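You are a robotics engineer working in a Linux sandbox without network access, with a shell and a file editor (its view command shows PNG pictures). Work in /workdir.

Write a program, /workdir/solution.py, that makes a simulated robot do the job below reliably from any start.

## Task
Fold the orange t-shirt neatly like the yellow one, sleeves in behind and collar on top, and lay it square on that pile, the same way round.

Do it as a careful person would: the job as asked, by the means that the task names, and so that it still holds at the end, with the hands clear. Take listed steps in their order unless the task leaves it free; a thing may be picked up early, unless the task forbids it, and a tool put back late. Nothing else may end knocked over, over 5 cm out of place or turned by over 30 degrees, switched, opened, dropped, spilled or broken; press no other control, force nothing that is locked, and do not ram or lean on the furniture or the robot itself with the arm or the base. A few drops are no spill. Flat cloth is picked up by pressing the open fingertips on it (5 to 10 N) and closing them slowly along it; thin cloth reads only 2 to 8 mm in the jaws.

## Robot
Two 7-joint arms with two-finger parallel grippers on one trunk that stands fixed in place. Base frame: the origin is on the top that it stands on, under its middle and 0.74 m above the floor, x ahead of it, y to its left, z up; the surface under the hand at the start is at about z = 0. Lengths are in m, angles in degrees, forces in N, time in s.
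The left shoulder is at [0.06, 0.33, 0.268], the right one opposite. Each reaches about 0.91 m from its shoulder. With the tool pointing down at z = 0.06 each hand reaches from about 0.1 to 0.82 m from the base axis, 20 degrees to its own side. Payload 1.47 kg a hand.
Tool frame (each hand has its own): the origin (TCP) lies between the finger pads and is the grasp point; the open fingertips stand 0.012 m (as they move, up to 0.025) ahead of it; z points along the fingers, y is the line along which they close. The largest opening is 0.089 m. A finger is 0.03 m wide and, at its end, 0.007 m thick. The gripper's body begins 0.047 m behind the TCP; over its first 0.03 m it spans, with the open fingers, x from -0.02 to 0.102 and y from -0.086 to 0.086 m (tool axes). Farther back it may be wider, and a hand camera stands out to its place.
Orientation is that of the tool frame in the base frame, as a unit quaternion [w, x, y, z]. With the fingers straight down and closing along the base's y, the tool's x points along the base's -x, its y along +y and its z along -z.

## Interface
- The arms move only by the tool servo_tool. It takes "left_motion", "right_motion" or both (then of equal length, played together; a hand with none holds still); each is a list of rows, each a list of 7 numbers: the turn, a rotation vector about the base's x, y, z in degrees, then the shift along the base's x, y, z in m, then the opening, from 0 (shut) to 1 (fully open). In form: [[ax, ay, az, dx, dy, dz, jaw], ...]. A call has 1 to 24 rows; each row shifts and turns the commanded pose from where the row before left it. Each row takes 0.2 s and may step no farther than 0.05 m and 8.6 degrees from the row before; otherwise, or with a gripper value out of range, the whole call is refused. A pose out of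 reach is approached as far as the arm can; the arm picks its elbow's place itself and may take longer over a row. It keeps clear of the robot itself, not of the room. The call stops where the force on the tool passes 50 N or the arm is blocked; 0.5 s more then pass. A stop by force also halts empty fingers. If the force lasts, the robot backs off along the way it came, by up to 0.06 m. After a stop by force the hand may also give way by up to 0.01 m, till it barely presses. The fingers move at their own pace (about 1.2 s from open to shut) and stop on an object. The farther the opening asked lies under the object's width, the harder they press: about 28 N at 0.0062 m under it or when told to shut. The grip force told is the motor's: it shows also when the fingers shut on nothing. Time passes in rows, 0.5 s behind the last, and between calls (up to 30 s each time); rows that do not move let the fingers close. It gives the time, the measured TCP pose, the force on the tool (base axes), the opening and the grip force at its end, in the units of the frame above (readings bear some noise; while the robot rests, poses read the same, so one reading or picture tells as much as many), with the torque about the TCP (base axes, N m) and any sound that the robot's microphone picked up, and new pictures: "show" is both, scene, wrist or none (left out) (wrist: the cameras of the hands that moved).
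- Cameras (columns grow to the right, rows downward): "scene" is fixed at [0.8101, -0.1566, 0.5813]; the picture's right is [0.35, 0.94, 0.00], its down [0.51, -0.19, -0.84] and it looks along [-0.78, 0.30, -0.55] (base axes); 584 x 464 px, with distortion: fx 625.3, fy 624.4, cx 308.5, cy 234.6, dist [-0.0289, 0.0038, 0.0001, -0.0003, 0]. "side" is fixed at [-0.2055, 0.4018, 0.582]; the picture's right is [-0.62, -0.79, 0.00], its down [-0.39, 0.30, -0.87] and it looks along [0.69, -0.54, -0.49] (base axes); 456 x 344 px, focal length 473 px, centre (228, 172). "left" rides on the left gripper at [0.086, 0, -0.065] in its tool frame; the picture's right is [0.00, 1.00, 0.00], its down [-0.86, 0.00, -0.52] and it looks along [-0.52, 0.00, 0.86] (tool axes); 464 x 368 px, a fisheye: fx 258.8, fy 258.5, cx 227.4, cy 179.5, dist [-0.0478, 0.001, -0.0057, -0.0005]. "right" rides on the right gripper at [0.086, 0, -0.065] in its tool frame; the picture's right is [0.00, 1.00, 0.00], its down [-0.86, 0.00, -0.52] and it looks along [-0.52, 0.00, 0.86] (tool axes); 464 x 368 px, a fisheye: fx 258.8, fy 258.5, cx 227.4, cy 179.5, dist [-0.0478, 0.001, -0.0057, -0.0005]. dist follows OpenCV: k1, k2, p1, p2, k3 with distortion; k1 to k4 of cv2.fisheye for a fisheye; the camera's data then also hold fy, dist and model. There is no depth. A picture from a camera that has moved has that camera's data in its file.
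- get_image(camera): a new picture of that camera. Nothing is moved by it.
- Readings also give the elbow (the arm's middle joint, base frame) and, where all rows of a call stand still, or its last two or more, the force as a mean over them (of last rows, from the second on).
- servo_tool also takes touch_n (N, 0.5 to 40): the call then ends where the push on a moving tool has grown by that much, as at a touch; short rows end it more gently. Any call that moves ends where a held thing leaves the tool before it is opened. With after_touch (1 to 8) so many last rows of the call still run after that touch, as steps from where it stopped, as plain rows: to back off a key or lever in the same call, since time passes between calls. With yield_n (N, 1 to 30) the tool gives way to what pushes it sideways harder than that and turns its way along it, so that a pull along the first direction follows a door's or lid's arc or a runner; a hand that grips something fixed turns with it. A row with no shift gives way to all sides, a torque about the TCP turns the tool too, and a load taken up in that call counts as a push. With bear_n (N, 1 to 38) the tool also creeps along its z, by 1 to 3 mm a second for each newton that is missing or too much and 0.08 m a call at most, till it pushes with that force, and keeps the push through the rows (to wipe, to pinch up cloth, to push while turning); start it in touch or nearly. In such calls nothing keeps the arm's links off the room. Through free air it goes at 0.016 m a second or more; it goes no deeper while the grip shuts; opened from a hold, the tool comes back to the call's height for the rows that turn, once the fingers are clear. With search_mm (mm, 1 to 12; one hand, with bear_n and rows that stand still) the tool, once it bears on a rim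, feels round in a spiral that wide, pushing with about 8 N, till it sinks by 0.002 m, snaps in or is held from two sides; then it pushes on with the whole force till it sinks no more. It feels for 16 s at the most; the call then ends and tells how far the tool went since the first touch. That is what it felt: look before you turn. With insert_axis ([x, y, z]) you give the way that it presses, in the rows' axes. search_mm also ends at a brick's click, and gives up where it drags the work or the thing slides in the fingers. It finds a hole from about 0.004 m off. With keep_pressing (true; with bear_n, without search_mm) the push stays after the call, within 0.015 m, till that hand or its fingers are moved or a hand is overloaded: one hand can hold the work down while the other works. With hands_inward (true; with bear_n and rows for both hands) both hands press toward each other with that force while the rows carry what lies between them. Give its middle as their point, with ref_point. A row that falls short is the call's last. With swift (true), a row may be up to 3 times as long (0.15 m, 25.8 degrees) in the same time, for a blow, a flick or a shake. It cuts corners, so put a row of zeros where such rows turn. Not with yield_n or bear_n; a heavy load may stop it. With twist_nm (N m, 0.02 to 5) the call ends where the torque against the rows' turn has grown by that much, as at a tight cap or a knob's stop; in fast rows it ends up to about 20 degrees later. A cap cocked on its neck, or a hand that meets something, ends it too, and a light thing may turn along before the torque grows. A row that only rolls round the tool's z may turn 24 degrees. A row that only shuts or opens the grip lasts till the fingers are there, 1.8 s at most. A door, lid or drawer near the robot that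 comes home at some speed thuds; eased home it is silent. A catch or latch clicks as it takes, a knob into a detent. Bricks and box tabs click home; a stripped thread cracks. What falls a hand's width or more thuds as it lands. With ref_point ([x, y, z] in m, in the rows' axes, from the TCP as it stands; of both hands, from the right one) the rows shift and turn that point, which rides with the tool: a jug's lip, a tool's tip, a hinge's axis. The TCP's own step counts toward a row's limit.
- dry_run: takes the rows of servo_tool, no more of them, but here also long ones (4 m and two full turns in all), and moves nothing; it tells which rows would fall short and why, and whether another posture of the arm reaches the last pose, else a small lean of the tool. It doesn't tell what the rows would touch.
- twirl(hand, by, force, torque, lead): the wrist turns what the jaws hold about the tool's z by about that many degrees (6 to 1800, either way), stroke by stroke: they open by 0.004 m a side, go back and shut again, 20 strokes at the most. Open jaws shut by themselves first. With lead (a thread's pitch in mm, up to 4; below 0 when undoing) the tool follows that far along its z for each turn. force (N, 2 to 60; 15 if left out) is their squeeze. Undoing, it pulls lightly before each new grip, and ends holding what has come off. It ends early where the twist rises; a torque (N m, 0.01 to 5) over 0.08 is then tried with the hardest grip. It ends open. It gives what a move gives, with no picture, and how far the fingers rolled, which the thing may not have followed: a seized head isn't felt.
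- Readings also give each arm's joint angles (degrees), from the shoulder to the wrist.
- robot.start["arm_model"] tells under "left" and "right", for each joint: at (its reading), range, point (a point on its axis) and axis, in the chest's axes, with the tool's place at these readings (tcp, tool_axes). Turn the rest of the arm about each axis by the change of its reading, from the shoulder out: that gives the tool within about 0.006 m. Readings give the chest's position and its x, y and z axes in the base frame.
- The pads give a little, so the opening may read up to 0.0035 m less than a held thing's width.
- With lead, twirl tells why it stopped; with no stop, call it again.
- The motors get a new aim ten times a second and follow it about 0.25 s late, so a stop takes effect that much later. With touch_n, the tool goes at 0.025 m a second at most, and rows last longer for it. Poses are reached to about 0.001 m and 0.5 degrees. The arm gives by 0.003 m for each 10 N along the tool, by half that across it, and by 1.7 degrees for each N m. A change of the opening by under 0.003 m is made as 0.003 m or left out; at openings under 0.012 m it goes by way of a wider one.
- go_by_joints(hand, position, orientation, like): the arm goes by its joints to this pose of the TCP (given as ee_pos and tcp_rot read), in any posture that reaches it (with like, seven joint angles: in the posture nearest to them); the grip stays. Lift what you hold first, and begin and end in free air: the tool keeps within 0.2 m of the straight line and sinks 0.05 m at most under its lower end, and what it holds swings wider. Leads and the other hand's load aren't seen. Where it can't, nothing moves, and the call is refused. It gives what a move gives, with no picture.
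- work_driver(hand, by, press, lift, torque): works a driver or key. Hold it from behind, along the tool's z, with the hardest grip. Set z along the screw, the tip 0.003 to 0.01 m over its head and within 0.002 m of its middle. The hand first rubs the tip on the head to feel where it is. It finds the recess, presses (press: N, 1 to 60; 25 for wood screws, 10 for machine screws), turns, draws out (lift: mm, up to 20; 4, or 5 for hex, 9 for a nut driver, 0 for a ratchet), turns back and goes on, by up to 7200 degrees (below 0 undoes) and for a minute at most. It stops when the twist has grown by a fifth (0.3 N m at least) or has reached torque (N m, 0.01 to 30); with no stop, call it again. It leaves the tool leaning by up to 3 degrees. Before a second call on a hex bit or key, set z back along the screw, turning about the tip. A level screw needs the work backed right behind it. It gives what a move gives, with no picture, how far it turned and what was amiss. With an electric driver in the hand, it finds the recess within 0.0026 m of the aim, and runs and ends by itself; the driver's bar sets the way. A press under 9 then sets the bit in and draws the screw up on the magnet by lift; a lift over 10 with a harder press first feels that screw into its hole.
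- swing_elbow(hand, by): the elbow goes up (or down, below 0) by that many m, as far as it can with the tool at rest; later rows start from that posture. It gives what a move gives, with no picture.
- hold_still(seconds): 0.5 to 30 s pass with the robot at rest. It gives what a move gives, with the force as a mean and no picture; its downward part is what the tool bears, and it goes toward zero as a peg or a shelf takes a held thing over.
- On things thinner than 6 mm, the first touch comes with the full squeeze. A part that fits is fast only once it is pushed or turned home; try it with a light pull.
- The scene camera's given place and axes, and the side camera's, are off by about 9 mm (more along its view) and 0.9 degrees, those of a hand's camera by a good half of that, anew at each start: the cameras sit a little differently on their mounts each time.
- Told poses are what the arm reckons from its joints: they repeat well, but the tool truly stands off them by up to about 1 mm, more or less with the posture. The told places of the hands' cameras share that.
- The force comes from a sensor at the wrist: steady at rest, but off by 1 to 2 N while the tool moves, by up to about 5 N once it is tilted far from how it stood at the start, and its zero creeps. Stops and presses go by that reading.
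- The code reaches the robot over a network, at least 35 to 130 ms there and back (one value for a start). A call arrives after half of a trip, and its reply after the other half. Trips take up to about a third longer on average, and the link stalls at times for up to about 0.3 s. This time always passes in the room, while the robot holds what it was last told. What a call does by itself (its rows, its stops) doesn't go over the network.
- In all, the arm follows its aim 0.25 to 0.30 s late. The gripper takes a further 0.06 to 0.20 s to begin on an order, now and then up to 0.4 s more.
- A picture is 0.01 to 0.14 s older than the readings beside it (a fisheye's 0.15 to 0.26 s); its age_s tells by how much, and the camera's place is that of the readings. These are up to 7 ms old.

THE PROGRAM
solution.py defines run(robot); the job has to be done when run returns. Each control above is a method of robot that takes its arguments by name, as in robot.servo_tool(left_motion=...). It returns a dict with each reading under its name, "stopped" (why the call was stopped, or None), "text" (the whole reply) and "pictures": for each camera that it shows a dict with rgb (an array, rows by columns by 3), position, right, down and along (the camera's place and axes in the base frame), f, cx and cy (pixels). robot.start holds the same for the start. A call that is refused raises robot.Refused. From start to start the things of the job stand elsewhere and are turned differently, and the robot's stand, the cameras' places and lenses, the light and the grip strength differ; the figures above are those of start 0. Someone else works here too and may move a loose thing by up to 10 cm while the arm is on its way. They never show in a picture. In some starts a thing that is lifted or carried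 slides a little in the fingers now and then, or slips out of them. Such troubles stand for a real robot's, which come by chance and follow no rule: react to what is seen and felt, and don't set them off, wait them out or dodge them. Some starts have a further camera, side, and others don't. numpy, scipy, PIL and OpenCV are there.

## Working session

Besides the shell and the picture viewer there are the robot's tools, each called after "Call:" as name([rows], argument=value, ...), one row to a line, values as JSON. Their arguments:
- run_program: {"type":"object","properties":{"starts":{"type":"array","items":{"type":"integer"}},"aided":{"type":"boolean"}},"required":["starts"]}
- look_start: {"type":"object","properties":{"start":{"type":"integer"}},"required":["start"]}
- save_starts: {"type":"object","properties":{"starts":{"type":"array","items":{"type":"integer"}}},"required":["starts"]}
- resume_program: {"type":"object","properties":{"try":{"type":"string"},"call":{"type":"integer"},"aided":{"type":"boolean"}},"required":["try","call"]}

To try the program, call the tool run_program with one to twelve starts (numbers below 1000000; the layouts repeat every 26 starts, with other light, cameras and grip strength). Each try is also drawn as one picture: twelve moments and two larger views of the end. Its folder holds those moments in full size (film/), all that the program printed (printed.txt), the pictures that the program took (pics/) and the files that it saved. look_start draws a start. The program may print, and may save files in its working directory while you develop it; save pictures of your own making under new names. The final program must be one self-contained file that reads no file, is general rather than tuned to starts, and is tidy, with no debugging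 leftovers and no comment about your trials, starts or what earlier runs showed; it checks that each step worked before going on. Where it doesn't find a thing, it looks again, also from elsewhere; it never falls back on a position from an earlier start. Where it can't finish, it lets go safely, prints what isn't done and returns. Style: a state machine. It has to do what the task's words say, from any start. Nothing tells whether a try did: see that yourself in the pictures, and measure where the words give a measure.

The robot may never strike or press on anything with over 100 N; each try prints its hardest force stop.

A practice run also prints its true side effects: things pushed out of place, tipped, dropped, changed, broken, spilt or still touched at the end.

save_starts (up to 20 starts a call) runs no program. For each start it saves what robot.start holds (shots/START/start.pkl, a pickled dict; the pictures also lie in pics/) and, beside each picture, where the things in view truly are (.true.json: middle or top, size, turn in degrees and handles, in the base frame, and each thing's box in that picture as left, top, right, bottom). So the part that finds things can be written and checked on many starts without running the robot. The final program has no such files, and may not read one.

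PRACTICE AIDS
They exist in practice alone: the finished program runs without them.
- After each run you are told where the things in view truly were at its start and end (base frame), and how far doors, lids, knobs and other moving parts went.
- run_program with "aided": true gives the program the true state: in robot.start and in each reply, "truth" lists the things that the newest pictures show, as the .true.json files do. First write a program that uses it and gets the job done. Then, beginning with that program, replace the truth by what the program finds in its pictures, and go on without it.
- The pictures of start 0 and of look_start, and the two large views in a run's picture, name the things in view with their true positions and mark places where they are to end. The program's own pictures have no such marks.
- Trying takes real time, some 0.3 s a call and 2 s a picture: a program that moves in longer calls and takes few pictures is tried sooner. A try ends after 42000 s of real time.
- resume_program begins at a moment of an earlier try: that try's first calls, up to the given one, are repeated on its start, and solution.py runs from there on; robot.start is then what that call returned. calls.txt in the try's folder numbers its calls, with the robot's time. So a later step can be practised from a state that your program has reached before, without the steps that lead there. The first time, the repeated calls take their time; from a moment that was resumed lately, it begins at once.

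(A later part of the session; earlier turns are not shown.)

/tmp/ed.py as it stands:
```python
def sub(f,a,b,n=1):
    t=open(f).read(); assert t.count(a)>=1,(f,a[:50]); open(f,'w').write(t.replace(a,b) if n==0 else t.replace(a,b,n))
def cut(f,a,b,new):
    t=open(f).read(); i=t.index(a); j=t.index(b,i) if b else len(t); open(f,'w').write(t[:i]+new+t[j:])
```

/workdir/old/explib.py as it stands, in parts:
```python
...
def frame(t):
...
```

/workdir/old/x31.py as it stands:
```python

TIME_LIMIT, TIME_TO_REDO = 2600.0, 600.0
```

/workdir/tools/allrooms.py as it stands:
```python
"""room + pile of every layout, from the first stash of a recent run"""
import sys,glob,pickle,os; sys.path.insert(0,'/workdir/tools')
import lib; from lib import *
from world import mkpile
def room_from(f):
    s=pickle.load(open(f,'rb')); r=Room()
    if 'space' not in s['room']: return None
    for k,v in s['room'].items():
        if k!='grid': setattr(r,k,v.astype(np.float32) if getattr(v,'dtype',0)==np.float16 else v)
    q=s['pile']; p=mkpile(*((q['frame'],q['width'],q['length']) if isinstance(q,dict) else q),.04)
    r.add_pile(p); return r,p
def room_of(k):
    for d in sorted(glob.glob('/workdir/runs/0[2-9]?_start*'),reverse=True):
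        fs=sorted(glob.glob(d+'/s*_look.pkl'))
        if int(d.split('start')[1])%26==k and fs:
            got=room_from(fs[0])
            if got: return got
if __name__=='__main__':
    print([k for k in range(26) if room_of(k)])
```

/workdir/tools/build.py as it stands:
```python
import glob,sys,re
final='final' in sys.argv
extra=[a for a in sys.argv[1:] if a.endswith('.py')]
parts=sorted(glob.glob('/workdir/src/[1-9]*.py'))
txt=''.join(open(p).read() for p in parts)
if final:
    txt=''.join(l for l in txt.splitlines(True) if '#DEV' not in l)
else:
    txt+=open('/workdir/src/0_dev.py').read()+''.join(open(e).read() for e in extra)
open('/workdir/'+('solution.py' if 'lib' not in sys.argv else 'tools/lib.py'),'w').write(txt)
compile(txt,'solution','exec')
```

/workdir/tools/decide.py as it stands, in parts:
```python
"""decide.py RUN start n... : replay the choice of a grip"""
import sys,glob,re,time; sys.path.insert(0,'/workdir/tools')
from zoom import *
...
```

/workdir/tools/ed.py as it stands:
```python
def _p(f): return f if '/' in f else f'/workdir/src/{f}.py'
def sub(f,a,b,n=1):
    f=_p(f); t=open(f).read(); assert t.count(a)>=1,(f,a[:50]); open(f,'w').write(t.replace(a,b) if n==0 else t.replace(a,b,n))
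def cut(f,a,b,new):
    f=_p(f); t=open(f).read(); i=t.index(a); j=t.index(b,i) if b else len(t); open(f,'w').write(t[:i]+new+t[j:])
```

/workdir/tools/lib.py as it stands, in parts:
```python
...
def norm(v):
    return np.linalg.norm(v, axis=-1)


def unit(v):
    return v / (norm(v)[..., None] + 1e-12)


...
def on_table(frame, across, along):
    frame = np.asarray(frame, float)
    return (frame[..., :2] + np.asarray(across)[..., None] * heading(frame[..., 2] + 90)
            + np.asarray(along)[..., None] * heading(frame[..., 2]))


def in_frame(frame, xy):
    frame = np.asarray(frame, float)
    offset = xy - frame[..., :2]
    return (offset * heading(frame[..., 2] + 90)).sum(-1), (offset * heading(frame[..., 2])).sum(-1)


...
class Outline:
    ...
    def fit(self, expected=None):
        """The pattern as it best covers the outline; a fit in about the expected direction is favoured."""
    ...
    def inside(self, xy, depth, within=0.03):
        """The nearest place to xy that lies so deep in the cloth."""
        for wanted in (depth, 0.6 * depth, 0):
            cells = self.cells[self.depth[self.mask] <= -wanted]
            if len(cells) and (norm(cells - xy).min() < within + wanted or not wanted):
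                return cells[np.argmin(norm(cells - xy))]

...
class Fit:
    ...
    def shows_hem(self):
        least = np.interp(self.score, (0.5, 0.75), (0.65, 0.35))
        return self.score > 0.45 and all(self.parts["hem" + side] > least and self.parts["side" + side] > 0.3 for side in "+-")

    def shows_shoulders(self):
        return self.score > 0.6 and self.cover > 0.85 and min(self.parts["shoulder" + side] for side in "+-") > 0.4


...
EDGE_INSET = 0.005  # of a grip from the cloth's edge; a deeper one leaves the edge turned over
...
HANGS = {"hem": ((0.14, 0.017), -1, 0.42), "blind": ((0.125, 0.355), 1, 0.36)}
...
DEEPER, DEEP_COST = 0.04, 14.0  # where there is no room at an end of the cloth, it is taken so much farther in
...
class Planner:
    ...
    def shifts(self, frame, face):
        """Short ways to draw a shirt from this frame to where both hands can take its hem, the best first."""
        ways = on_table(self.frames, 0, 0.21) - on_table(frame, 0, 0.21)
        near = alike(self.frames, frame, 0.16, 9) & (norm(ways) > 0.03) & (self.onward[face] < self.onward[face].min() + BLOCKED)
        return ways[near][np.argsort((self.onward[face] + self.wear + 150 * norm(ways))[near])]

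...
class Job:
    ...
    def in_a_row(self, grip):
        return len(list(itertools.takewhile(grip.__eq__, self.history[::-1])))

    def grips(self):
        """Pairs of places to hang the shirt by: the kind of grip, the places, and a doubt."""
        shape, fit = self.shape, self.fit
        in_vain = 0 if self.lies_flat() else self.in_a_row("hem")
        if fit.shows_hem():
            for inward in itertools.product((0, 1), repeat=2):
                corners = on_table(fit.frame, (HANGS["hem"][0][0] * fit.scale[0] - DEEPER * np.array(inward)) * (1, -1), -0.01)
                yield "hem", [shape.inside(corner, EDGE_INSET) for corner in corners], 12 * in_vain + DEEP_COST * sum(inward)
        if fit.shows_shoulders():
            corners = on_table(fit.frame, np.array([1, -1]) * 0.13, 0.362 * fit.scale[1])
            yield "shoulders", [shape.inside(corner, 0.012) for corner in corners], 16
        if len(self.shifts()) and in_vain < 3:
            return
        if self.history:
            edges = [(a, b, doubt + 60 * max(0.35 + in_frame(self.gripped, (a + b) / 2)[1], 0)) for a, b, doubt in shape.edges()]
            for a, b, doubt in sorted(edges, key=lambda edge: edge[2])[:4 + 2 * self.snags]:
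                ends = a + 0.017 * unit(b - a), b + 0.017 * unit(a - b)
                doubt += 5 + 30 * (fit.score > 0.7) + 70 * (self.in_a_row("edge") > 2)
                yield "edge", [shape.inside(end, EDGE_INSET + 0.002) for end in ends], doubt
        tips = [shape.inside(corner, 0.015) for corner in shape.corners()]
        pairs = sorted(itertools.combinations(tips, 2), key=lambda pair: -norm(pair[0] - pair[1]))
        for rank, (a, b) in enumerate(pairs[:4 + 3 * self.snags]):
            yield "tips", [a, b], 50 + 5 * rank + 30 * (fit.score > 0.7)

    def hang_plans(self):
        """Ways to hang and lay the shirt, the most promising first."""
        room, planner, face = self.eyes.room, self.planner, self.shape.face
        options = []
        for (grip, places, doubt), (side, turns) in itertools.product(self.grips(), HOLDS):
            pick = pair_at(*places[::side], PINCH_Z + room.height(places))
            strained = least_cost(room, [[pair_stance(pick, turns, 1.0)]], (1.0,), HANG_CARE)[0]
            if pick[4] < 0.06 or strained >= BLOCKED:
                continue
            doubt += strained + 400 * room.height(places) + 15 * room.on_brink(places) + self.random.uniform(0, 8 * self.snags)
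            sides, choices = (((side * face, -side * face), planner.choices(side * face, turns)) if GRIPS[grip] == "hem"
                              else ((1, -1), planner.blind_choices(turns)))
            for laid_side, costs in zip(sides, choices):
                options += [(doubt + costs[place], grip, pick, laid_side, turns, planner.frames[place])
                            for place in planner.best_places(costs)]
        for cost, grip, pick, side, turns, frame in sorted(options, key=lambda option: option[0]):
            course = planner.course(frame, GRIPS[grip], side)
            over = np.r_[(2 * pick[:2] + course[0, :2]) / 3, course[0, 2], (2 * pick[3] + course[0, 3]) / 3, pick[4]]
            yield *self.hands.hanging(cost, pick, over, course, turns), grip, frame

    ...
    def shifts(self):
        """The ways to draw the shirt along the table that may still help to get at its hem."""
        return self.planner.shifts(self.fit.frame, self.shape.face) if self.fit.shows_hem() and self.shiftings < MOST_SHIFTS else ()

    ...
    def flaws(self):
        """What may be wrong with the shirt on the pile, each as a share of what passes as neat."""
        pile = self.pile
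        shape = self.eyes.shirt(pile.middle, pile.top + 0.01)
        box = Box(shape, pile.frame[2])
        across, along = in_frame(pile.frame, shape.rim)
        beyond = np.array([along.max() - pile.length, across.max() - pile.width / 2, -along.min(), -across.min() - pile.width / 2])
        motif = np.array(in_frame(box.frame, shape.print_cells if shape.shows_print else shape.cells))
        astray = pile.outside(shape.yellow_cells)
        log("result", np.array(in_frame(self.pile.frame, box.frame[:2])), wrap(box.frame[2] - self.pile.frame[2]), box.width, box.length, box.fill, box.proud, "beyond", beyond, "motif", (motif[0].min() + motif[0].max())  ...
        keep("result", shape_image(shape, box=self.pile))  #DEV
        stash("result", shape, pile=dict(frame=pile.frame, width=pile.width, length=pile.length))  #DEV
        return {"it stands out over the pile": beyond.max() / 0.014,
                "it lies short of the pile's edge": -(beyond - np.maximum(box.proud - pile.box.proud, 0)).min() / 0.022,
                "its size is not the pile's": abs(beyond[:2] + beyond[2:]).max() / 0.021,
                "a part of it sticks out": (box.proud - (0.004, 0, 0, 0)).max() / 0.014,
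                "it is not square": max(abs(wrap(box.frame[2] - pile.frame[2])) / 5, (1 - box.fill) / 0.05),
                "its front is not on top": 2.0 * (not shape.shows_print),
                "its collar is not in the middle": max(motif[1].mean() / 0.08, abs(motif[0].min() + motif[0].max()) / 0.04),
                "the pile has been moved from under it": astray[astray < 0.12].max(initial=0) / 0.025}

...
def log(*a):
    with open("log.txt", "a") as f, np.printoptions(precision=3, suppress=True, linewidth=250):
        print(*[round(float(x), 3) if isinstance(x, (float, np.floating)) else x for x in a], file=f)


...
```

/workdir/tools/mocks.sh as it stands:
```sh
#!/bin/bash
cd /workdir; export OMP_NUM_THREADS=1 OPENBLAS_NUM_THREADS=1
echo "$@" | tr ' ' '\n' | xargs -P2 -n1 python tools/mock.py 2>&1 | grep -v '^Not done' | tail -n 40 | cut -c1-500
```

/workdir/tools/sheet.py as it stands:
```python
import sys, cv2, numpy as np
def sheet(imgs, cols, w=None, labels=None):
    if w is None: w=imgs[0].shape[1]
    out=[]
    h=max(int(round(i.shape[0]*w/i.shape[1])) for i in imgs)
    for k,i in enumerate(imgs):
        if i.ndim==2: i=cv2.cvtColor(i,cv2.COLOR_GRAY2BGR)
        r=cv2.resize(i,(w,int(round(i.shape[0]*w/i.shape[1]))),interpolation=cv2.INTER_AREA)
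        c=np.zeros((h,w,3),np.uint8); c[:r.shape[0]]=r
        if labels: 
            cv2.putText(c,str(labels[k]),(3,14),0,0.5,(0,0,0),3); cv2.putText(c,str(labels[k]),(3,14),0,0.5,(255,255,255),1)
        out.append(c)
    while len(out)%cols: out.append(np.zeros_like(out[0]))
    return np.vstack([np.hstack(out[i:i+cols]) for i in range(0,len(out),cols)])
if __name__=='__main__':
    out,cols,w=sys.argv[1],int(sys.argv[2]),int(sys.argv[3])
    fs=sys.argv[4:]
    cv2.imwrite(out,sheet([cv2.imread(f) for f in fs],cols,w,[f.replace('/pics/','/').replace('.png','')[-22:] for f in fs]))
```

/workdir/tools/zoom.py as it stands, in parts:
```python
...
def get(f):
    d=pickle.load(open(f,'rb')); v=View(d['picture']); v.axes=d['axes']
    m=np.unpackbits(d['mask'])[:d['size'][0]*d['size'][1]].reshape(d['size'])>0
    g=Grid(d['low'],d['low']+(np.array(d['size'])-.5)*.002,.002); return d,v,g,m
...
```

View /workdir/view/a.png

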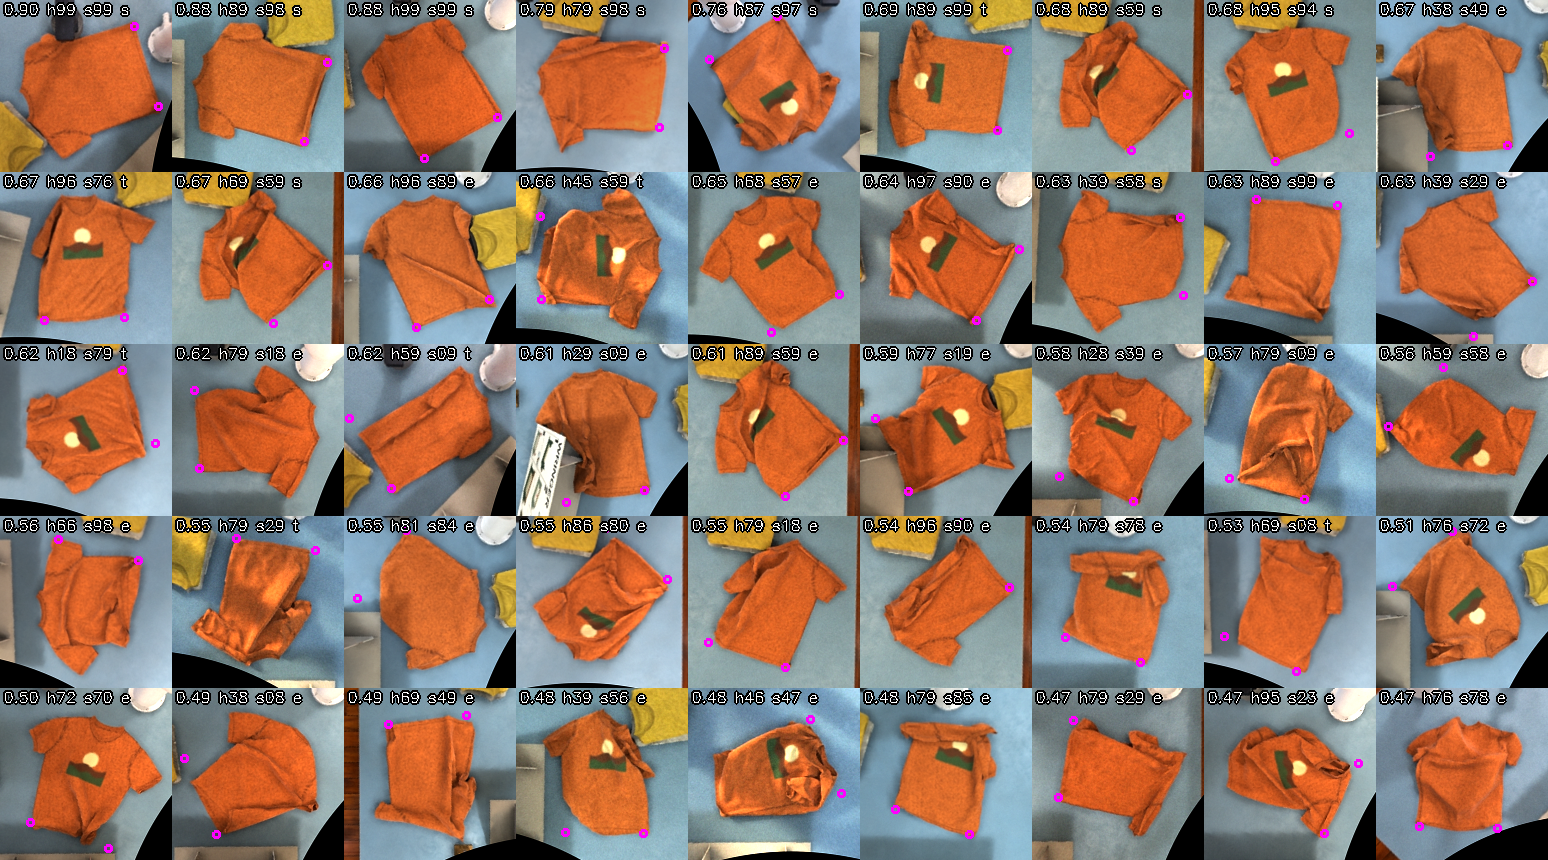

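```bash
cd /workdir && python - <<'E'
import sys; sys.path.insert(0,'/workdir/tools')
from ed import *
sub('5_shirt','''    def shows_shoulders(self):''','''    def suggests_hem(self):
        return self.shows_hem() or self.score > 0.53 and self.parts["hem+"] + self.parts["hem-"] > 0.85

    def shows_shoulders(self):''')
cut('9_job','''        if fit.shows_hem():
            for inward''','''        if fit.shows_shoulders():''','''        circling = self.in_a_row("edge") > 2
        patient = len(self.shifts()) and in_vain < 3 and not circling  # the hem may yet be brought within reach
        if fit.suggests_hem():
            grip, doubt = ("hem", 12 * in_vain) if fit.shows_hem() else ("edge", 28 + 70 * circling)
            for inward in itertools.product((0, 1), repeat=2):
                corners = on_table(fit.frame, (HANGS["hem"][0][0] * fit.scale[0] - DEEPER * np.array(inward)) * (1, -1), -0.01)
                yield grip, [shape.inside(corner, EDGE_INSET) for corner in corners], doubt + DEEP_COST * sum(inward)
''')
cut('9_job','''        if len(self.shifts()) and in_vain < 3:
            return''','''    def hang_plans''','''        if self.history and not (patient and fit.shows_hem()):
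            edges = [(a, b, doubt + 60 * max(0.35 + in_frame(self.gripped, (a + b) / 2)[1], 0)) for a, b, doubt in shape.edges()
                     if not patient or norm((a + b) / 2 - fit.frame[:2]) < 0.08]
            for a, b, doubt in sorted(edges, key=lambda edge: edge[2])[:4 + 2 * self.snags]:
                ends = a + 0.017 * unit(b - a), b + 0.017 * unit(a - b)
                yield "edge", [shape.inside(end, EDGE_INSET + 0.002) for end in ends], doubt + 5 + 30 * (fit.score > 0.7) + 70 * circling
        if not patient:
            tips = [shape.inside(corner, 0.015) for corner in shape.corners()]
            pairs = sorted(itertools.combinations(tips, 2), key=lambda pair: -norm(pair[0] - pair[1]))
            for rank, (a, b) in enumerate(pairs[:4 + 3 * self.snags]):
                yield "tips", [a, b], 50 + 5 * rank + 30 * (fit.score > 0.7)

''')
sub('9_job','if self.fit.shows_hem() and self.shiftings','if self.fit.suggests_hem() and self.shiftings')
sub('9_job','pile.frame[2])) / 5,','pile.frame[2])) / 6,')
E
python tools/build.py lib && cat tools/decide.py && grep -n "pic .* look" runs/031_start245/log.txt | wc -l; grep -B1 -E "^fit .*\] 0\.(656|55|569) " runs/031_start245/log.txt | grep pic
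```

```text
"""decide.py RUN start n... : replay the choice of a grip"""
import sys,glob,re,time; sys.path.insert(0,'/workdir/tools')
from zoom import *
from allrooms import room_from
from types import SimpleNamespace as NS
np.set_printoptions(precision=2,suppress=True,linewidth=200)
def job_at(d,n,P=None):
    r,p=room_from(sorted(glob.glob(d+'/s*_look.pkl'),key=lambda f:int(f.split('/s')[-1].split('_')[0]))[0])
    D,v,G,m=get(d+'/s%02d_look.pkl'%n); sh=Outline(G,m,v.from_above(G,D['z']))
    j=Job.__new__(Job); j.eyes=NS(room=r); j.pile=p; j.planner=P or Planner(r,p); j.hands=Hands(None,j.eyes); j.shape=sh; j.fit=sh.refined(*D['fit'])
    j.history=['edge']; j.snags=j.shiftings=0; j.random=np.random.default_rng(0); j.gripped=np.array([.5,.3,0])
    last=None
    for l in open(d+'/log.txt'):
        if l.startswith('  pic %d look'%n): break
        q=re.match(r'hang [hets]\w+ pick .*start \[([^]]*)\] end \[([^]]*)\]',l)
        if q: a,b=(np.array(x.split(),float) for x in q.groups()); j.gripped=np.r_[b[:2],bearing((b-a)[:2])]
    return j
if __name__=='__main__':
  d=f'/workdir/runs/{sys.argv[1]}_start{sys.argv[2]}'; P=None
  for n in sys.argv[3:]:
    j=job_at(d,int(n),P); P=j.planner; f=j.fit
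    print(n,f.frame,round(f.score,2),{k:round(float(v),1) for k,v in sorted(f.parts.items())},'hem',f.shows_hem(),'shifts',len(j.shifts()))
    seen=set()
    for pl in itertools.islice(j.hang_plans(),60):
        if pl[-2] not in seen: seen.add(pl[-2]); print('   ',pl[-2],round(pl[0]),pl[1][0][-1,:,:2].ravel(),pl[4],round(eased_path(j.eyes.room,pl[1],pl[2],care=HANG_CARE)[1]))
32
  pic 40 look
  pic 60 look
  pic 72 look
```

```bash
cd /workdir && python tools/decide.py 031 245 40 60 72 | cut -c1-260; tools/mocks.sh 12 25u
```

```text
40 [  0.2    0.27 351.3 ] 0.56 {np.str_('hem+'): 0.7, np.str_('hem-'): 0.9, np.str_('neck+'): 0.0, np.str_('neck-'): 0.3, np.str_('shoulder+'): 0.0, np.str_('shoulder-'): 1.0, np.str_('side+'): 0.2, np.str_('side-'): 0.9} hem False shifts 67
    edge 51 [0.22 0.36 0.19 0.16] (0, 1) 2
60 [ 0.37  0.06 90.78] 0.66 {np.str_('hem+'): 0.4, np.str_('hem-'): 0.5, np.str_('neck+'): 0.7, np.str_('neck-'): 0.9, np.str_('shoulder+'): 0.9, np.str_('shoulder-'): 0.9, np.str_('side+'): 0.5, np.str_('side-'): 0.9} hem False shifts 40
    edge 73 [0.22 0.15 0.42 0.05] (0, 0) 2
72 [  0.57   0.22 165.18] 0.6 {np.str_('hem+'): 0.7, np.str_('hem-'): 1.0, np.str_('neck+'): 0.6, np.str_('neck-'): 0.6, np.str_('shoulder+'): 0.3, np.str_('shoulder-'): 0.7, np.str_('side+'): 0.0, np.str_('side-'): 1.0} hem False shifts 26
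    edge 68 [0.6  0.35 0.53 0.13] (1, 1) 3
Traceback (most recent call last):
  File "/workdir/tools/mock.py", line 135, in <module>
    for a in sys.argv[1:]: trial(int(a.strip('u')),-1 if 'u' in a else 1)
                           ~~~~~^^^^^^^^^^^^^^^^^^^^^^^^^^^^^^^^^^^^^^^^^
  File "/workdir/tools/mock.py", line 60, in trial
    m=Mock(k); j=Job(m); ev=[]; st={'face':face0,'n':0}
  File "/workdir/tools/mock.py", line 17, in __init__
    s.room,s.pile=__import__('allrooms').room_of(k); st=pickle.load(open(f'/workdir/shots/{k}/start.pkl','rb'))
    ^^^^^^^^^^^^^
TypeError: cannot unpack non-iterable NoneType object
Traceback (most recent call last):
  File "/workdir/tools/mock.py", line 135, in <module>
    for a in sys.argv[1:]: trial(int(a.strip('u')),-1 if 'u' in a else 1)
                           ~~~~~^^^^^^^^^^^^^^^^^^^^^^^^^^^^^^^^^^^^^^^^^
  File "/workdir/tools/mock.py", line 60, in trial
    m=Mock(k); j=Job(m); ev=[]; st={'face':face0,'n':0}
  File "/workdir/tools/mock.py", line 17, in __init__
    s.room,s.pile=__import__('allrooms').room_of(k); st=pickle.load(open(f'/workdir/shots/{k}/start.pkl','rb'))
    ^^^^^^^^^^^^^
TypeError: cannot unpack non-iterable NoneType object
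```

```bash
cd /workdir && tools/mocks.sh 3u 7 && python tools/build.py old/x31.py && rm -rf old/src_032 && cp -r src old/src_032 && df -h /workdir | tail -1
```

```text
The shirt lies folded on the pile.
7 1 90s sim 251 t30:1 h75:1 f:0 f:3 h:1 p:1/0.0 | NEAT
The shirt lies folded on the pile.
3 -1 90s sim 234 t150:1 h150:1 f:1 f:2 h:1 p:1/0.0 | NEAT
/dev/vda        252G  4.5G   77G   6% /
```

Call:
run_program(starts=[246,247,248,250,252,255,256,257,258,259,264,270])

```text
start 246: the program ran to its end; ended at 1390 s after 761 calls; force stops 0; side effects: none; picture: runs/032_start246/film.png
truly, at the start (base frame, m): orange t-shirt middle [0.34, 0.204, 0.026], its own corners (two of the hem, then the upper outer ends) [[0.359, 0.204, 0.001], [0.306, 0.245, 0.001], [0.272, 0.27, 0.005], [0.429, 0.161, 0.001]], the middle of its top edge [0.296, 0.31, 0.001], 24% lying open; folded yellow t-shirt middle [0.261, -0.163, 0.031], turned -60.0 degrees; wringer leaflet middle [0.751, 0.16, 0.133], turned 90.0 degrees; folded white t-shirt middle [0.266, -0.158, 0.01], turned -63.0 degrees
truly, at the end (base frame, m): orange t-shirt middle [0.245, -0.163, 0.059], its own corners (two of the hem, then the upper outer ends) [[0.28, -0.081, 0.05], [0.334, -0.14, 0.051], [0.305, -0.187, 0.064], [0.251, -0.116, 0.056]], the middle of its top edge [0.346, -0.112, 0.043], 25% lying open
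The shirt lies folded on the pile.

start 247: the program ran to its end; ended at 573 s after 334 calls; force stops 0; side effects: none; picture: runs/032_start247/film.png
truly, at the start (base frame, m): orange t-shirt middle [0.199, -0.074, 0.026], its own corners (two of the hem, then the upper outer ends) [[0.183, -0.063, 0.001], [0.202, -0.127, 0.001], [0.215, -0.167, 0.005], [0.153, 0.014, 0.001]], the middle of its top edge [0.171, -0.185, 0.001], 24% lying open; folded yellow t-shirt middle [0.371, 0.132, 0.031], turned 82.0 degrees; folded white t-shirt middle [0.361, 0.135, 0.01], turned 80.0 degrees
truly, at the end (base frame, m): orange t-shirt middle [0.393, 0.123, 0.056], its own corners (two of the hem, then the upper outer ends) [[0.293, 0.077, 0.043], [0.282, 0.177, 0.047], [0.37, 0.166, 0.052], [0.409, 0.112, 0.047]], the middle of its top edge [0.289, 0.146, 0.053], 26% lying open
The shirt lies folded on the pile.

start 248: the program ran to its end; ended at 1556 s after 805 calls; force stops 0; side effects: none; picture: runs/032_start248/film.png
truly, at the start (base frame, m): orange t-shirt middle [0.202, -0.01, 0.026], its own corners (two of the hem, then the upper outer ends) [[0.219, -0.001, 0.001], [0.153, 0.009, 0.001], [0.111, 0.015, 0.005], [0.301, -0.005, 0.001]], the middle of its top edge [0.113, 0.062, 0.001], 24% lying open; wringer leaflet middle [0.489, 0.291, 0.133], turned 135.0 degrees; folded yellow t-shirt middle [0.378, -0.201, 0.031], turned -45.0 degrees; folded white t-shirt middle [0.384, -0.192, 0.01], turned -48.0 degrees
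truly, at the end (base frame, m): orange t-shirt middle [0.354, -0.203, 0.061], its own corners (two of the hem, then the upper outer ends) [[0.281, -0.203, 0.047], [0.419, -0.214, 0.043], [0.4, -0.236, 0.065], [0.382, -0.15, 0.045]], the middle of its top edge [0.452, -0.13, 0.043], 23% lying open
Not done: a part of it sticks out

start 250: the program ran to its end; ended at 1552 s after 874 calls; force stops 0; side effects: none; picture: runs/032_start250/film.png
truly, at the start (base frame, m): orange t-shirt middle [0.176, 0.129, 0.026], its own corners (two of the hem, then the upper outer ends) [[0.157, 0.133, 0.001], [0.199, 0.081, 0.001], [0.225, 0.048, 0.005], [0.1, 0.193, 0.001]], the middle of its top edge [0.192, 0.015, 0.001], 24% lying open; folded yellow t-shirt middle [0.327, 0.442, 0.031], turned 81.0 degrees; folded white t-shirt middle [0.317, 0.445, 0.01], turned 78.0 degrees
truly, at the end (base frame, m): orange t-shirt middle [0.343, 0.437, 0.058], its own corners (two of the hem, then the upper outer ends) [[0.257, 0.428, 0.065], [0.266, 0.522, 0.047], [0.309, 0.462, 0.05], [0.325, 0.457, 0.046]], the middle of its top edge [0.242, 0.478, 0.052], 25% lying open
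The shirt lies folded on the pile.

start 252: the program ran to its end; ended at 2459 s after 1758 calls; force stops 0; side effects: wringing leaflet was pushed out of place; picture: runs/032_start252/film.png
truly, at the start (base frame, m): orange t-shirt middle [0.191, -0.154, 0.026], its own corners (two of the hem, then the upper outer ends) [[0.172, -0.155, 0.001], [0.226, -0.194, 0.001], [0.261, -0.218, 0.005], [0.101, -0.114, 0.001]], the middle of its top edge [0.238, -0.259, 0.001], 24% lying open; folded yellow t-shirt middle [0.367, 0.118, 0.031], turned 101.0 degrees; folded white t-shirt middle [0.356, 0.106, 0.01], turned 98.0 degrees
truly, at the end (base frame, m): orange t-shirt middle [0.393, 0.119, 0.06], its own corners (two of the hem, then the upper outer ends) [[0.321, 0.079, 0.043], [0.294, 0.145, 0.056], [0.345, 0.136, 0.056], [0.432, 0.096, 0.053]], the middle of its top edge [0.306, 0.091, 0.056], 23% lying open
The shirt lies folded on the pile.

start 255: the program ran to its end; ended at 2651 s after 1670 calls; force stops 0; side effects: none; picture: runs/032_start255/film.png
truly, at the start (base frame, m): orange t-shirt middle [0.529, 0.257, 0.026], its own corners (two of the hem, then the upper outer ends) [[0.523, 0.24, 0.001], [0.58, 0.275, 0.001], [0.615, 0.297, 0.005], [0.457, 0.19, 0.001]], the middle of its top edge [0.644, 0.26, 0.001], 24% lying open; folded yellow t-shirt middle [0.29, 0.432, 0.031], turned -167.0 degrees; folded white t-shirt middle [0.302, 0.422, 0.01], turned -169.0 degrees; wringer leaflet middle [0.56, -0.151, 0.133], turned 0.0 degrees; sprung bearing middle [0.428, -0.39, 0.13], turned 0.0 degrees
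truly, at the end (base frame, m): orange t-shirt middle [0.347, 0.15, 0.018], its own corners (two of the hem, then the upper outer ends) [[0.492, 0.094, 0.002], [0.401, 0.089, 0.005], [0.398, 0.258, 0.001], [0.206, 0.075, 0.003]], the middle of its top edge [0.305, 0.234, 0.047], 34% lying open; folded yellow t-shirt middle [0.28, 0.439, 0.031], turned -167.0 degrees; folded white t-shirt middle [0.3, 0.423, 0.01], turned -170.0 degrees
Not done: the shirt is not folded and not on the pile

start 256: the program ran to its end; ended at 2600 s after 1435 calls; force stops 0; side effects: guest tee is still touched; picture: runs/032_start256/film.png
truly, at the start (base frame, m): orange t-shirt middle [0.517, 0.266, 0.026], its own corners (two of the hem, then the upper outer ends) [[0.513, 0.247, 0.001], [0.565, 0.289, 0.001], [0.598, 0.315, 0.005], [0.453, 0.19, 0.001]], the middle of its top edge [0.631, 0.282, 0.001], 24% lying open; folded yellow t-shirt middle [0.284, 0.33, 0.031], turned -174.0 degrees; folded white t-shirt middle [0.293, 0.318, 0.01], turned -177.0 degrees; wringer leaflet middle [0.56, -0.151, 0.133], turned 0.0 degrees
truly, at the end (base frame, m): orange t-shirt middle [0.235, 0.364, 0.057], its own corners (two of the hem, then the upper outer ends) [[0.23, 0.272, 0.049], [0.14, 0.316, 0.039], [0.142, 0.371, 0.048], [0.267, 0.355, 0.05]], the middle of its top edge [0.231, 0.241, 0.043], 28% lying open; folded yellow t-shirt middle [0.247, 0.338, 0.031], turned 177.0 degrees
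Not done: the shirt is not folded and not on the pile

start 257: the program ran to its end; ended at 372 s after 206 calls; force stops 0; side effects: none; picture: runs/032_start257/film.png
truly, at the start (base frame, m): orange t-shirt middle [0.348, 0.063, 0.026], its own corners (two of the hem, then the upper outer ends) [[0.367, 0.06, 0.001], [0.322, 0.109, 0.001], [0.293, 0.14, 0.005], [0.428, 0.005, 0.001]], the middle of its top edge [0.324, 0.175, 0.001], 24% lying open; folded yellow t-shirt middle [0.293, -0.345, 0.031], turned -120.0 degrees; folded white t-shirt middle [0.302, -0.342, 0.01], turned -122.0 degrees; wringer leaflet middle [0.751, 0.01, 0.133], turned 90.0 degrees
truly, at the end (base frame, m): orange t-shirt middle [0.281, -0.339, 0.056], its own corners (two of the hem, then the upper outer ends) [[0.36, -0.35, 0.049], [0.329, -0.407, 0.047], [0.303, -0.319, 0.065], [0.293, -0.352, 0.056]], the middle of its top edge [0.389, -0.394, 0.043], 29% lying open; folded yellow t-shirt middle [0.293, -0.345, 0.031], turned -120.0 degrees
The shirt lies folded on the pile.

start 258: the program ran to its end; ended at 434 s after 236 calls; force stops 0; side effects: none; picture: runs/032_start258/film.png
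truly, at the start (base frame, m): orange t-shirt middle [0.337, 0.046, 0.026], its own corners (two of the hem, then the upper outer ends) [[0.354, 0.036, 0.001], [0.33, 0.099, 0.001], [0.315, 0.138, 0.005], [0.39, -0.038, 0.001]], the middle of its top edge [0.356, 0.159, 0.001], 24% lying open; wringer leaflet middle [0.751, 0.06, 0.133], turned 90.0 degrees; folded yellow t-shirt middle [0.376, -0.259, 0.031], turned -76.0 degrees; folded white t-shirt middle [0.386, -0.246, 0.01], turned -78.0 degrees
truly, at the end (base frame, m): orange t-shirt middle [0.36, -0.257, 0.06], its own corners (two of the hem, then the upper outer ends) [[0.436, -0.204, 0.046], [0.45, -0.256, 0.05], [0.411, -0.203, 0.076], [0.403, -0.287, 0.067]], the middle of its top edge [0.457, -0.212, 0.043], 24% lying open
The shirt lies folded on the pile.

start 259: the program ran to its end; ended at 425 s after 241 calls; force stops 0; side effects: none; picture: runs/032_start259/film.png
truly, at the start (base frame, m): orange t-shirt middle [0.345, 0.02, 0.026], its own corners (two of the hem, then the upper outer ends) [[0.362, 0.012, 0.001], [0.33, 0.071, 0.001], [0.31, 0.108, 0.005], [0.408, -0.056, 0.001]], the middle of its top edge [0.349, 0.135, 0.001], 24% lying open; wringer leaflet middle [0.751, 0.06, 0.133], turned 90.0 degrees; folded yellow t-shirt middle [0.279, -0.258, 0.031], turned -71.0 degrees; folded white t-shirt middle [0.288, -0.248, 0.01], turned -73.0 degrees
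truly, at the end (base frame, m): orange t-shirt middle [0.262, -0.266, 0.059], its own corners (two of the hem, then the upper outer ends) [[0.33, -0.214, 0.044], [0.334, -0.283, 0.056], [0.314, -0.233, 0.07], [0.288, -0.223, 0.065]], the middle of its top edge [0.382, -0.232, 0.043], 25% lying open
The shirt lies folded on the pile.

start 264: the program ran to its end; ended at 2350 s after 1496 calls; force stops 0; side effects: guest tee is still touched; picture: runs/032_start264/film.png
truly, at the start (base frame, m): orange t-shirt middle [0.302, -0.161, 0.026], its own corners (two of the hem, then the upper outer ends) [[0.317, -0.174, 0.001], [0.304, -0.108, 0.001], [0.296, -0.067, 0.005], [0.34, -0.253, 0.001]], the middle of its top edge [0.341, -0.053, 0.001], 24% lying open; wringer leaflet middle [0.701, -0.19, 0.133], turned 90.0 degrees; folded yellow t-shirt middle [0.183, -0.533, 0.031], turned -120.0 degrees; folded white t-shirt middle [0.192, -0.53, 0.01], turned -123.0 degrees
truly, at the end (base frame, m): orange t-shirt middle [0.127, -0.496, 0.054], its own corners (two of the hem, then the upper outer ends) [[0.216, -0.513, 0.05], [0.182, -0.569, 0.047], [0.186, -0.51, 0.057], [0.164, -0.551, 0.051]], the middle of its top edge [0.234, -0.562, 0.043], 27% lying open
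Not done: it stands out over the pile; it lies short of the pile's edge; its size is not the pile's; a part of it sticks out; it is not square

start 270: the program ran to its end; ended at 2514 s after 1397 calls; force stops 0; side effects: none; picture: runs/032_start270/film.png
truly, at the start (base frame, m): orange t-shirt middle [0.289, 0.163, 0.026], its own corners (two of the hem, then the upper outer ends) [[0.308, 0.165, 0.001], [0.253, 0.203, 0.001], [0.219, 0.227, 0.005], [0.38, 0.124, 0.001]], the middle of its top edge [0.241, 0.268, 0.001], 24% lying open; wringer leaflet middle [0.701, 0.11, 0.133], turned 90.0 degrees; folded yellow t-shirt middle [0.261, -0.164, 0.031], turned -59.0 degrees; folded white t-shirt middle [0.266, -0.159, 0.01], turned -62.0 degrees
truly, at the end (base frame, m): orange t-shirt middle [0.255, -0.164, 0.059], its own corners (two of the hem, then the upper outer ends) [[0.266, -0.116, 0.043], [0.308, -0.184, 0.056], [0.352, -0.148, 0.061], [0.3, -0.128, 0.054]], the middle of its top edge [0.361, -0.078, 0.04], 30% lying open
Not done: it stands out over the pile; its size is not the pile's
```

```bash
cd /workdir; cat > tools/line.py <<'E'
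"""line.py RUN [starts]: one-line story per try"""
import sys,glob,re
for d in sorted(glob.glob(f'/workdir/runs/{sys.argv[1]}_start*')):
    s=d.split('start')[1]
    if sys.argv[2:] and s not in sys.argv[2:]: continue
    ev=[];t=0
    for l in open(d+'/log.txt'):
        w=l.split()
        if not w: continue
        if w[0]=='STATE':
            t=float(w[2])
            c={'fold_side':'F','fold_sleeve':'f','halve':'H','stack':'S','tow':'T','haul':'U','shift':'>','fetch':'^'}.get(w[1])
            if c: ev.append(c)
        elif w[0]=='hang' and w[1]!='packet': ev.append(w[1][0])
        elif w[0]=='SETBACK':
            m=' '.join(w[1:]); ev.append('('+({'the arms cannot make this move':'no','a hand fell short':'short','the fingers caught no cloth':'miss','the cloth slipped from the fingers':'slip'}.get(m) or m[:28])+')')
        elif w[0]=='verdict': ev.append(' [%d %.2f] '%(t,max(map(float,re.search(r'\[([^]]*)\]',l)[1].split()))))
    print(s,int(s)%26,''.join(ev))
E
python tools/line.py 032; echo; python tools/line.py 031; cat tools/res.py
```

```text
246 12 thFFHS [414 1.14] tehhehFFHS [1006 1.19] tehFFHS [1385 0.91] 
247 13 thhFFfHS [565 0.98] 
248 14 teh(stopped in row 8 (left hand))thhFfFte(slip)te(stopped in row 21 (left hand)tehhshhFfFHS [1554 1.08] 
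250 16 tehhFFH(miss)H(slip)HteeehhFFHS [988 1.11] tehhhshFFHS [1543 0.90] 
252 18 t(stopped in row 3 (right hand)tehhFFHS [729 1.08] tehh(slip)(no)^tshFF(miss)Ffteee(miss)eteeeteFFfHS [2444 0.95] 
255 21 tehFFHSTS(no)STS(the arms cannot bring the fo)STS(a shirt does not show whole)S(a shirt does not show whole)teehFf(miss)f(miss)fFHteeeteeeteetee(stopped in row 6 (left hand))tehh(no)>hhs(slip)t
256 22 thsehh(no)>FfFH(no)H(no)tee(no)(no)^t(slip)teeeteh(miss)hhhee(miss)ehhFFfHS(stopped in row 18 (right han)S(the arms cannot bring the fo)S(the arms cannot bring the fo)
257 23 thFFHS [356 0.52] 
258 24 tehFFHS [430 0.67] 
259 25 tehFFHS [417 0.71] 
264 4 thFFHSU [426 1.73] (no)(no)^tehFFHSU [962 2.04] (no)(a shirt does not show whole)(a shirt does not show whole)(no)(a shirt does not show whole)^tehFFHSU [1639 2.54] (no)(a shirt does not show whole)(a shirt does not show whole)teshFFH(miss)HSU [2344 2.36] 
270 10 thhFFHS [457 1.20] tehFFHSteeehFFHS [1353 1.11] teehhsFFf(no)teeehshFFHS [2511 1.87] 

234 0 thFFHS [372 0.74] 
235 1 t(stopped in row 17 (right han)teeees(miss)s(stopped in row 3 (right hand)esehFfFHSTS [1180 1.37] teeshhFfFHSTS [1855 0.89] 
236 2 thFFHS [368 1.30] tehFFHS [711 0.90] 
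237 3 teeeh(miss)hFFHS [650 0.71] 
238 4 thFFHSU(no)tehFFH(slip)HteeehFFHSU [1248 2.00] (no)(no)^tehFFHSU [1838 3.00] (no)te(no free way for the hands)(no free way for the hands)(no free way for the hands)(no free way for the hands)(no free way for the hands)(no free way for the hands)(no free way for the hands)(no free way for the hands)(no free way for the hands)(no free way for the hands)(no free way for the hands)(no free way for the hands)(no free way for the hands)
239 5 tehhFFHS [549 0.97] 
240 6 thFFHS [439 1.50] tehFFHS [799 1.80] teehFFfHS [1333 0.89] 
241 7 tehhFFHS [493 0.80] 
242 8 thFFHS [369 0.76] 
243 9 thFFHS [365 0.49] 
244 10 thF(no)hFFHSU [543 2.08] (a shirt does not show whole)(a shirt does not show whole)(a shirt does not show whole)(a shirt does not show whole)(a shirt does not show whole)(a shirt does not show whole)(a shirt does not show whole)(a shirt does not show whole)(a shirt does not show whole)(a shirt does not show whole)(a shirt does not show whole)(a shirt does not show whole)(a shirt does not show whole)
245 11 thhF(miss)FFHS [511 1.35] t(short)tet(short)eeteehhteteeheeehhh(slip)teh(short)hFFHS [2681 0.55] 
import sys,glob; sys.path.insert(0,'/workdir/tools')
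from zoom import *
ims=[];L=[]
for a in sys.argv[1:]:
    run,s,n=a.split(':'); f=sorted(glob.glob(f'/workdir/runs/{run}_start{s}/s*_result.pkl'),key=lambda f:int(f.split('/s')[-1].split('_')[0]))[int(n)]
    d,v,g,m=get(f); fr=d['pile']['frame']; c=on_table(fr,0,d['pile']['length']/2); w=385; h=.15
    t=np.linspace(h,-h,w); xy=on_table([*c,fr[2]],*np.meshgrid(t,t))
    cc,r=v.pixels(np.dstack([xy,np.full((w,w),d['z'])])); im=cv2.remap(np.ascontiguousarray(d['picture']['rgb'][...,::-1]),cc.astype(np.float32),r.astype(np.float32),cv2.INTER_CUBIC)
    ims.append(np.clip((im/np.percentile(im[...,2],90))**1.5*220,0,255).astype(np.uint8)); L.append(a)
cv2.imwrite('/workdir/view/a.png',sheet(ims,4,385,L))
```

```bash
cd /workdir && for d in runs/031_start* runs/032_start*; do s=${d##*start}; grep -E "^(packet|result|verdict)" $d/log.txt | python3 -c "
import sys,re
p=r=None
for l in sys.stdin:
    n=[float(x) for x in re.findall(r'-?\d+\.\d*',l)]
    if l[0]=='p': p=n
    elif l[0]=='r': r=n
    else: print('$s','pk %3.0fx%3.0f'%(p[3]*1e3,p[4]*1e3),'pr',*['%2.0f'%(x*1e3) for x in p[6:10]],'| res %3.0f %3.0f a%5.1f %3.0fx%3.0f f%.2f'%(r[0]*1e3,r[1]*1e3,r[2],r[3]*1e3,r[4]*1e3,r[5]),'pr',*['%2.0f'%(x*1e3) for x in r[6:10]],'by',*['%3.0f'%(x*1e3) for x in r[10:14]],'| %.2f #%d'%(max(n),n.index(max(n))))
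"; done; python tools/zoom.py 032 result 222 0.16
```

```text
234 pk 177x205 pr  8  4  2  7 | res   6   1 a  0.5 184x207 f0.98 pr 13  6  3 10 by  -9  10   1  -1 | 0.74 #3
235 pk 167x209 pr 19 19  5  3 | res  -4  11 a  4.5 169x195 f1.03 pr 17  2  9 19 by  -3  -1  -1  11 | 1.37 #3
235 pk 174x200 pr  6  4  2  3 | res  -3   7 a  3.0 187x206 f0.99 pr 16  6  2  5 by   2   7  -4   2 | 0.89 #3
236 pk 164x212 pr 12  5  2  7 | res  -9  -0 a  6.5 165x204 f1.00 pr 13  3  3  6 by  -2  -3   4  -9 | 1.30 #4
236 pk 168x200 pr 11  3  3  4 | res  -7  -2 a  4.5 170x213 f0.99 pr  9  3  3  9 by  -0  -1   7  -7 | 0.90 #4
237 pk 169x198 pr  8  2  3  9 | res  -2  -1 a  0.5 165x210 f0.99 pr  9  6  2  5 by  -9  -8   3  -7 | 0.71 #2
238 pk 218x203 pr 15 10  4 29 | res  20  13 a-10.0 185x204 f0.97 pr 10  8 15  4 by   2  -0   2  11 | 2.00 #4
238 pk 207x201 pr 10  3  9 25 | res  34  19 a-15.0 195x203 f0.94 pr  7  7 18 14 by  15   9   7  23 | 3.00 #4
239 pk 172x209 pr  7  5  2  3 | res   7   3 a  2.5 184x210 f1.00 pr  9  5  4  4 by -10  14  -1 -11 | 0.97 #0
240 pk 172x194 pr 14  5 13  5 | res -17  11 a  7.5 171x187 f1.00 pr 14  4 11  5 by -11  -8   4   6 | 1.50 #4
240 pk 164x194 pr 10  9  3  4 | res -25  -6 a  9.0 162x213 f0.98 pr  6  7 11  4 by  -8 -11   7   9 | 1.80 #4
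240 pk 167x193 pr 10  7  3  8 | res -12   7 a  0.5 164x207 f0.98 pr  8  9 10  4 by  -1 -14   1   3 | 0.89 #1
241 pk 164x198 pr  9  2  2  3 | res  -3  -1 a  4.0 172x224 f0.99 pr 10  5  4  9 by   9   3   3  -9 | 0.80 #4
242 pk 175x207 pr  7  2  2  5 | res  -1  -1 a  3.0 186x215 f0.98 pr 12  4  3  7 by  -6  11   4  -5 | 0.76 #0
243 pk 164x202 pr  9  5  4  2 | res  -3  12 a  0.0 168x198 f1.00 pr 10  3  6  6 by  -3  -8  -7   0 | 0.49 #1
244 pk 171x215 pr 11  6  4  7 | res  -4  -4 a -7.5 171x208 f0.97 pr  7  9  3  4 by -10 -24  13  16 | 2.08 #7
245 pk 179x198 pr 11 18  3  4 | res   9  -3 a -0.5 189x211 f1.01 pr 13 12  3 19 by -11  17   5   9 | 1.35 #3
245 pk 162x199 pr  7  5  3  3 | res  12  -1 a -2.5 173x217 f1.00 pr  9  5  4  7 by  -9  -0   3  -8 | 0.55 #1
246 pk 165x212 pr  4 16  2  3 | res   4  -2 a -0.5 164x200 f1.00 pr  6  5  3 14 by -25  -5   5  -1 | 1.14 #1
246 pk 171x220 pr  4  3  4  6 | res  12   6 a  1.0 177x201 f1.00 pr 12  8  6  2 by  -9  17  -1 -18 | 1.19 #0
246 pk 178x205 pr  7  2  2  3 | res  10   3 a -2.5 168x210 f1.00 pr 16 10  6  6 by   4   2   1  -9 | 0.91 #6
247 pk 193x195 pr 14  3  5  9 | res   1   6 a  3.5 186x194 f1.00 pr  9  6  6  7 by  -9  12   3  -4 | 0.98 #6
248 pk 161x187 pr  9  6  4 13 | res   4  12 a -1.5 173x203 f1.00 pr  8  5 15  5 by  -8  -7   4  -8 | 1.08 #3
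250 pk 182x212 pr  4  3  4  4 | res   0   4 a -0.5 196x225 f0.98 pr 10  9  3  9 by  14  10  -1  13 | 1.11 #2
250 pk 174x210 pr 18  7  3  6 | res   5  10 a -2.0 183x199 f0.99 pr  6  4  5  7 by -11   1  -8   3 | 0.90 #2
252 pk 187x186 pr 16 10  4  7 | res   3   6 a  0.0 194x186 f0.99 pr 14  3  5  7 by -18  10  -2   8 | 1.08 #1
252 pk 167x203 pr  6  5  3 24 | res   9   3 a -0.5 183x193 f0.97 pr 14  6  5  2 by -14  13  -0  -8 | 0.95 #0
257 pk 184x207 pr  4  9  3  4 | res  -7   4 a  3.0 190x219 f0.99 pr 10  3  2  6 by   7   2  -1   7 | 0.52 #0
258 pk 166x210 pr  5  4  3  3 | res  -3  11 a  4.0 168x200 f1.00 pr  9  6  6  4 by  -5   3  -6 -12 | 0.67 #4
259 pk 170x209 pr  9  4  2  5 | res  -2   1 a  0.5 169x219 f0.97 pr 10  3  3  5 by  -1  -9   1  -6 | 0.71 #2
264 pk 184x217 pr 13  4  3  2 | res  -1  -5 a -8.0 187x215 f0.99 pr 12  3  5  5 by -10  -8  15  23 | 1.73 #7
264 pk 190x226 pr  8  5  4  8 | res  -0  -7 a 10.0 173x245 f0.97 pr  3  9 16  5 by  12  19  29 -17 | 2.04 #0
264 pk 195x220 pr  9  8  3  5 | res   3  -5 a 10.5 194x225 f0.95 pr  5  5 17  5 by  -1  36  26  -8 | 2.54 #0
264 pk 182x226 pr 11  6  3 20 | res  13  -1 a  8.0 182x229 f0.99 pr  7  5 18 18 by   9  33  22 -21 | 2.36 #0
270 pk 169x208 pr  6  2  3  3 | res   5  -9 a  3.5 158x203 f0.97 pr 12  3  7  6 by -24   0  14 -16 | 1.20 #1
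270 pk 190x204 pr 10  5  3  2 | res   2   3 a  0.0 187x215 f0.99 pr  9  5  3 15 by  -0   5  -1  11 | 1.11 #3
270 pk 190x212 pr  4  5  4  6 | res  -1   3 a  2.5 190x240 f0.97 pr  9  5  6  2 by  26   9   2  -1 | 1.87 #0
```

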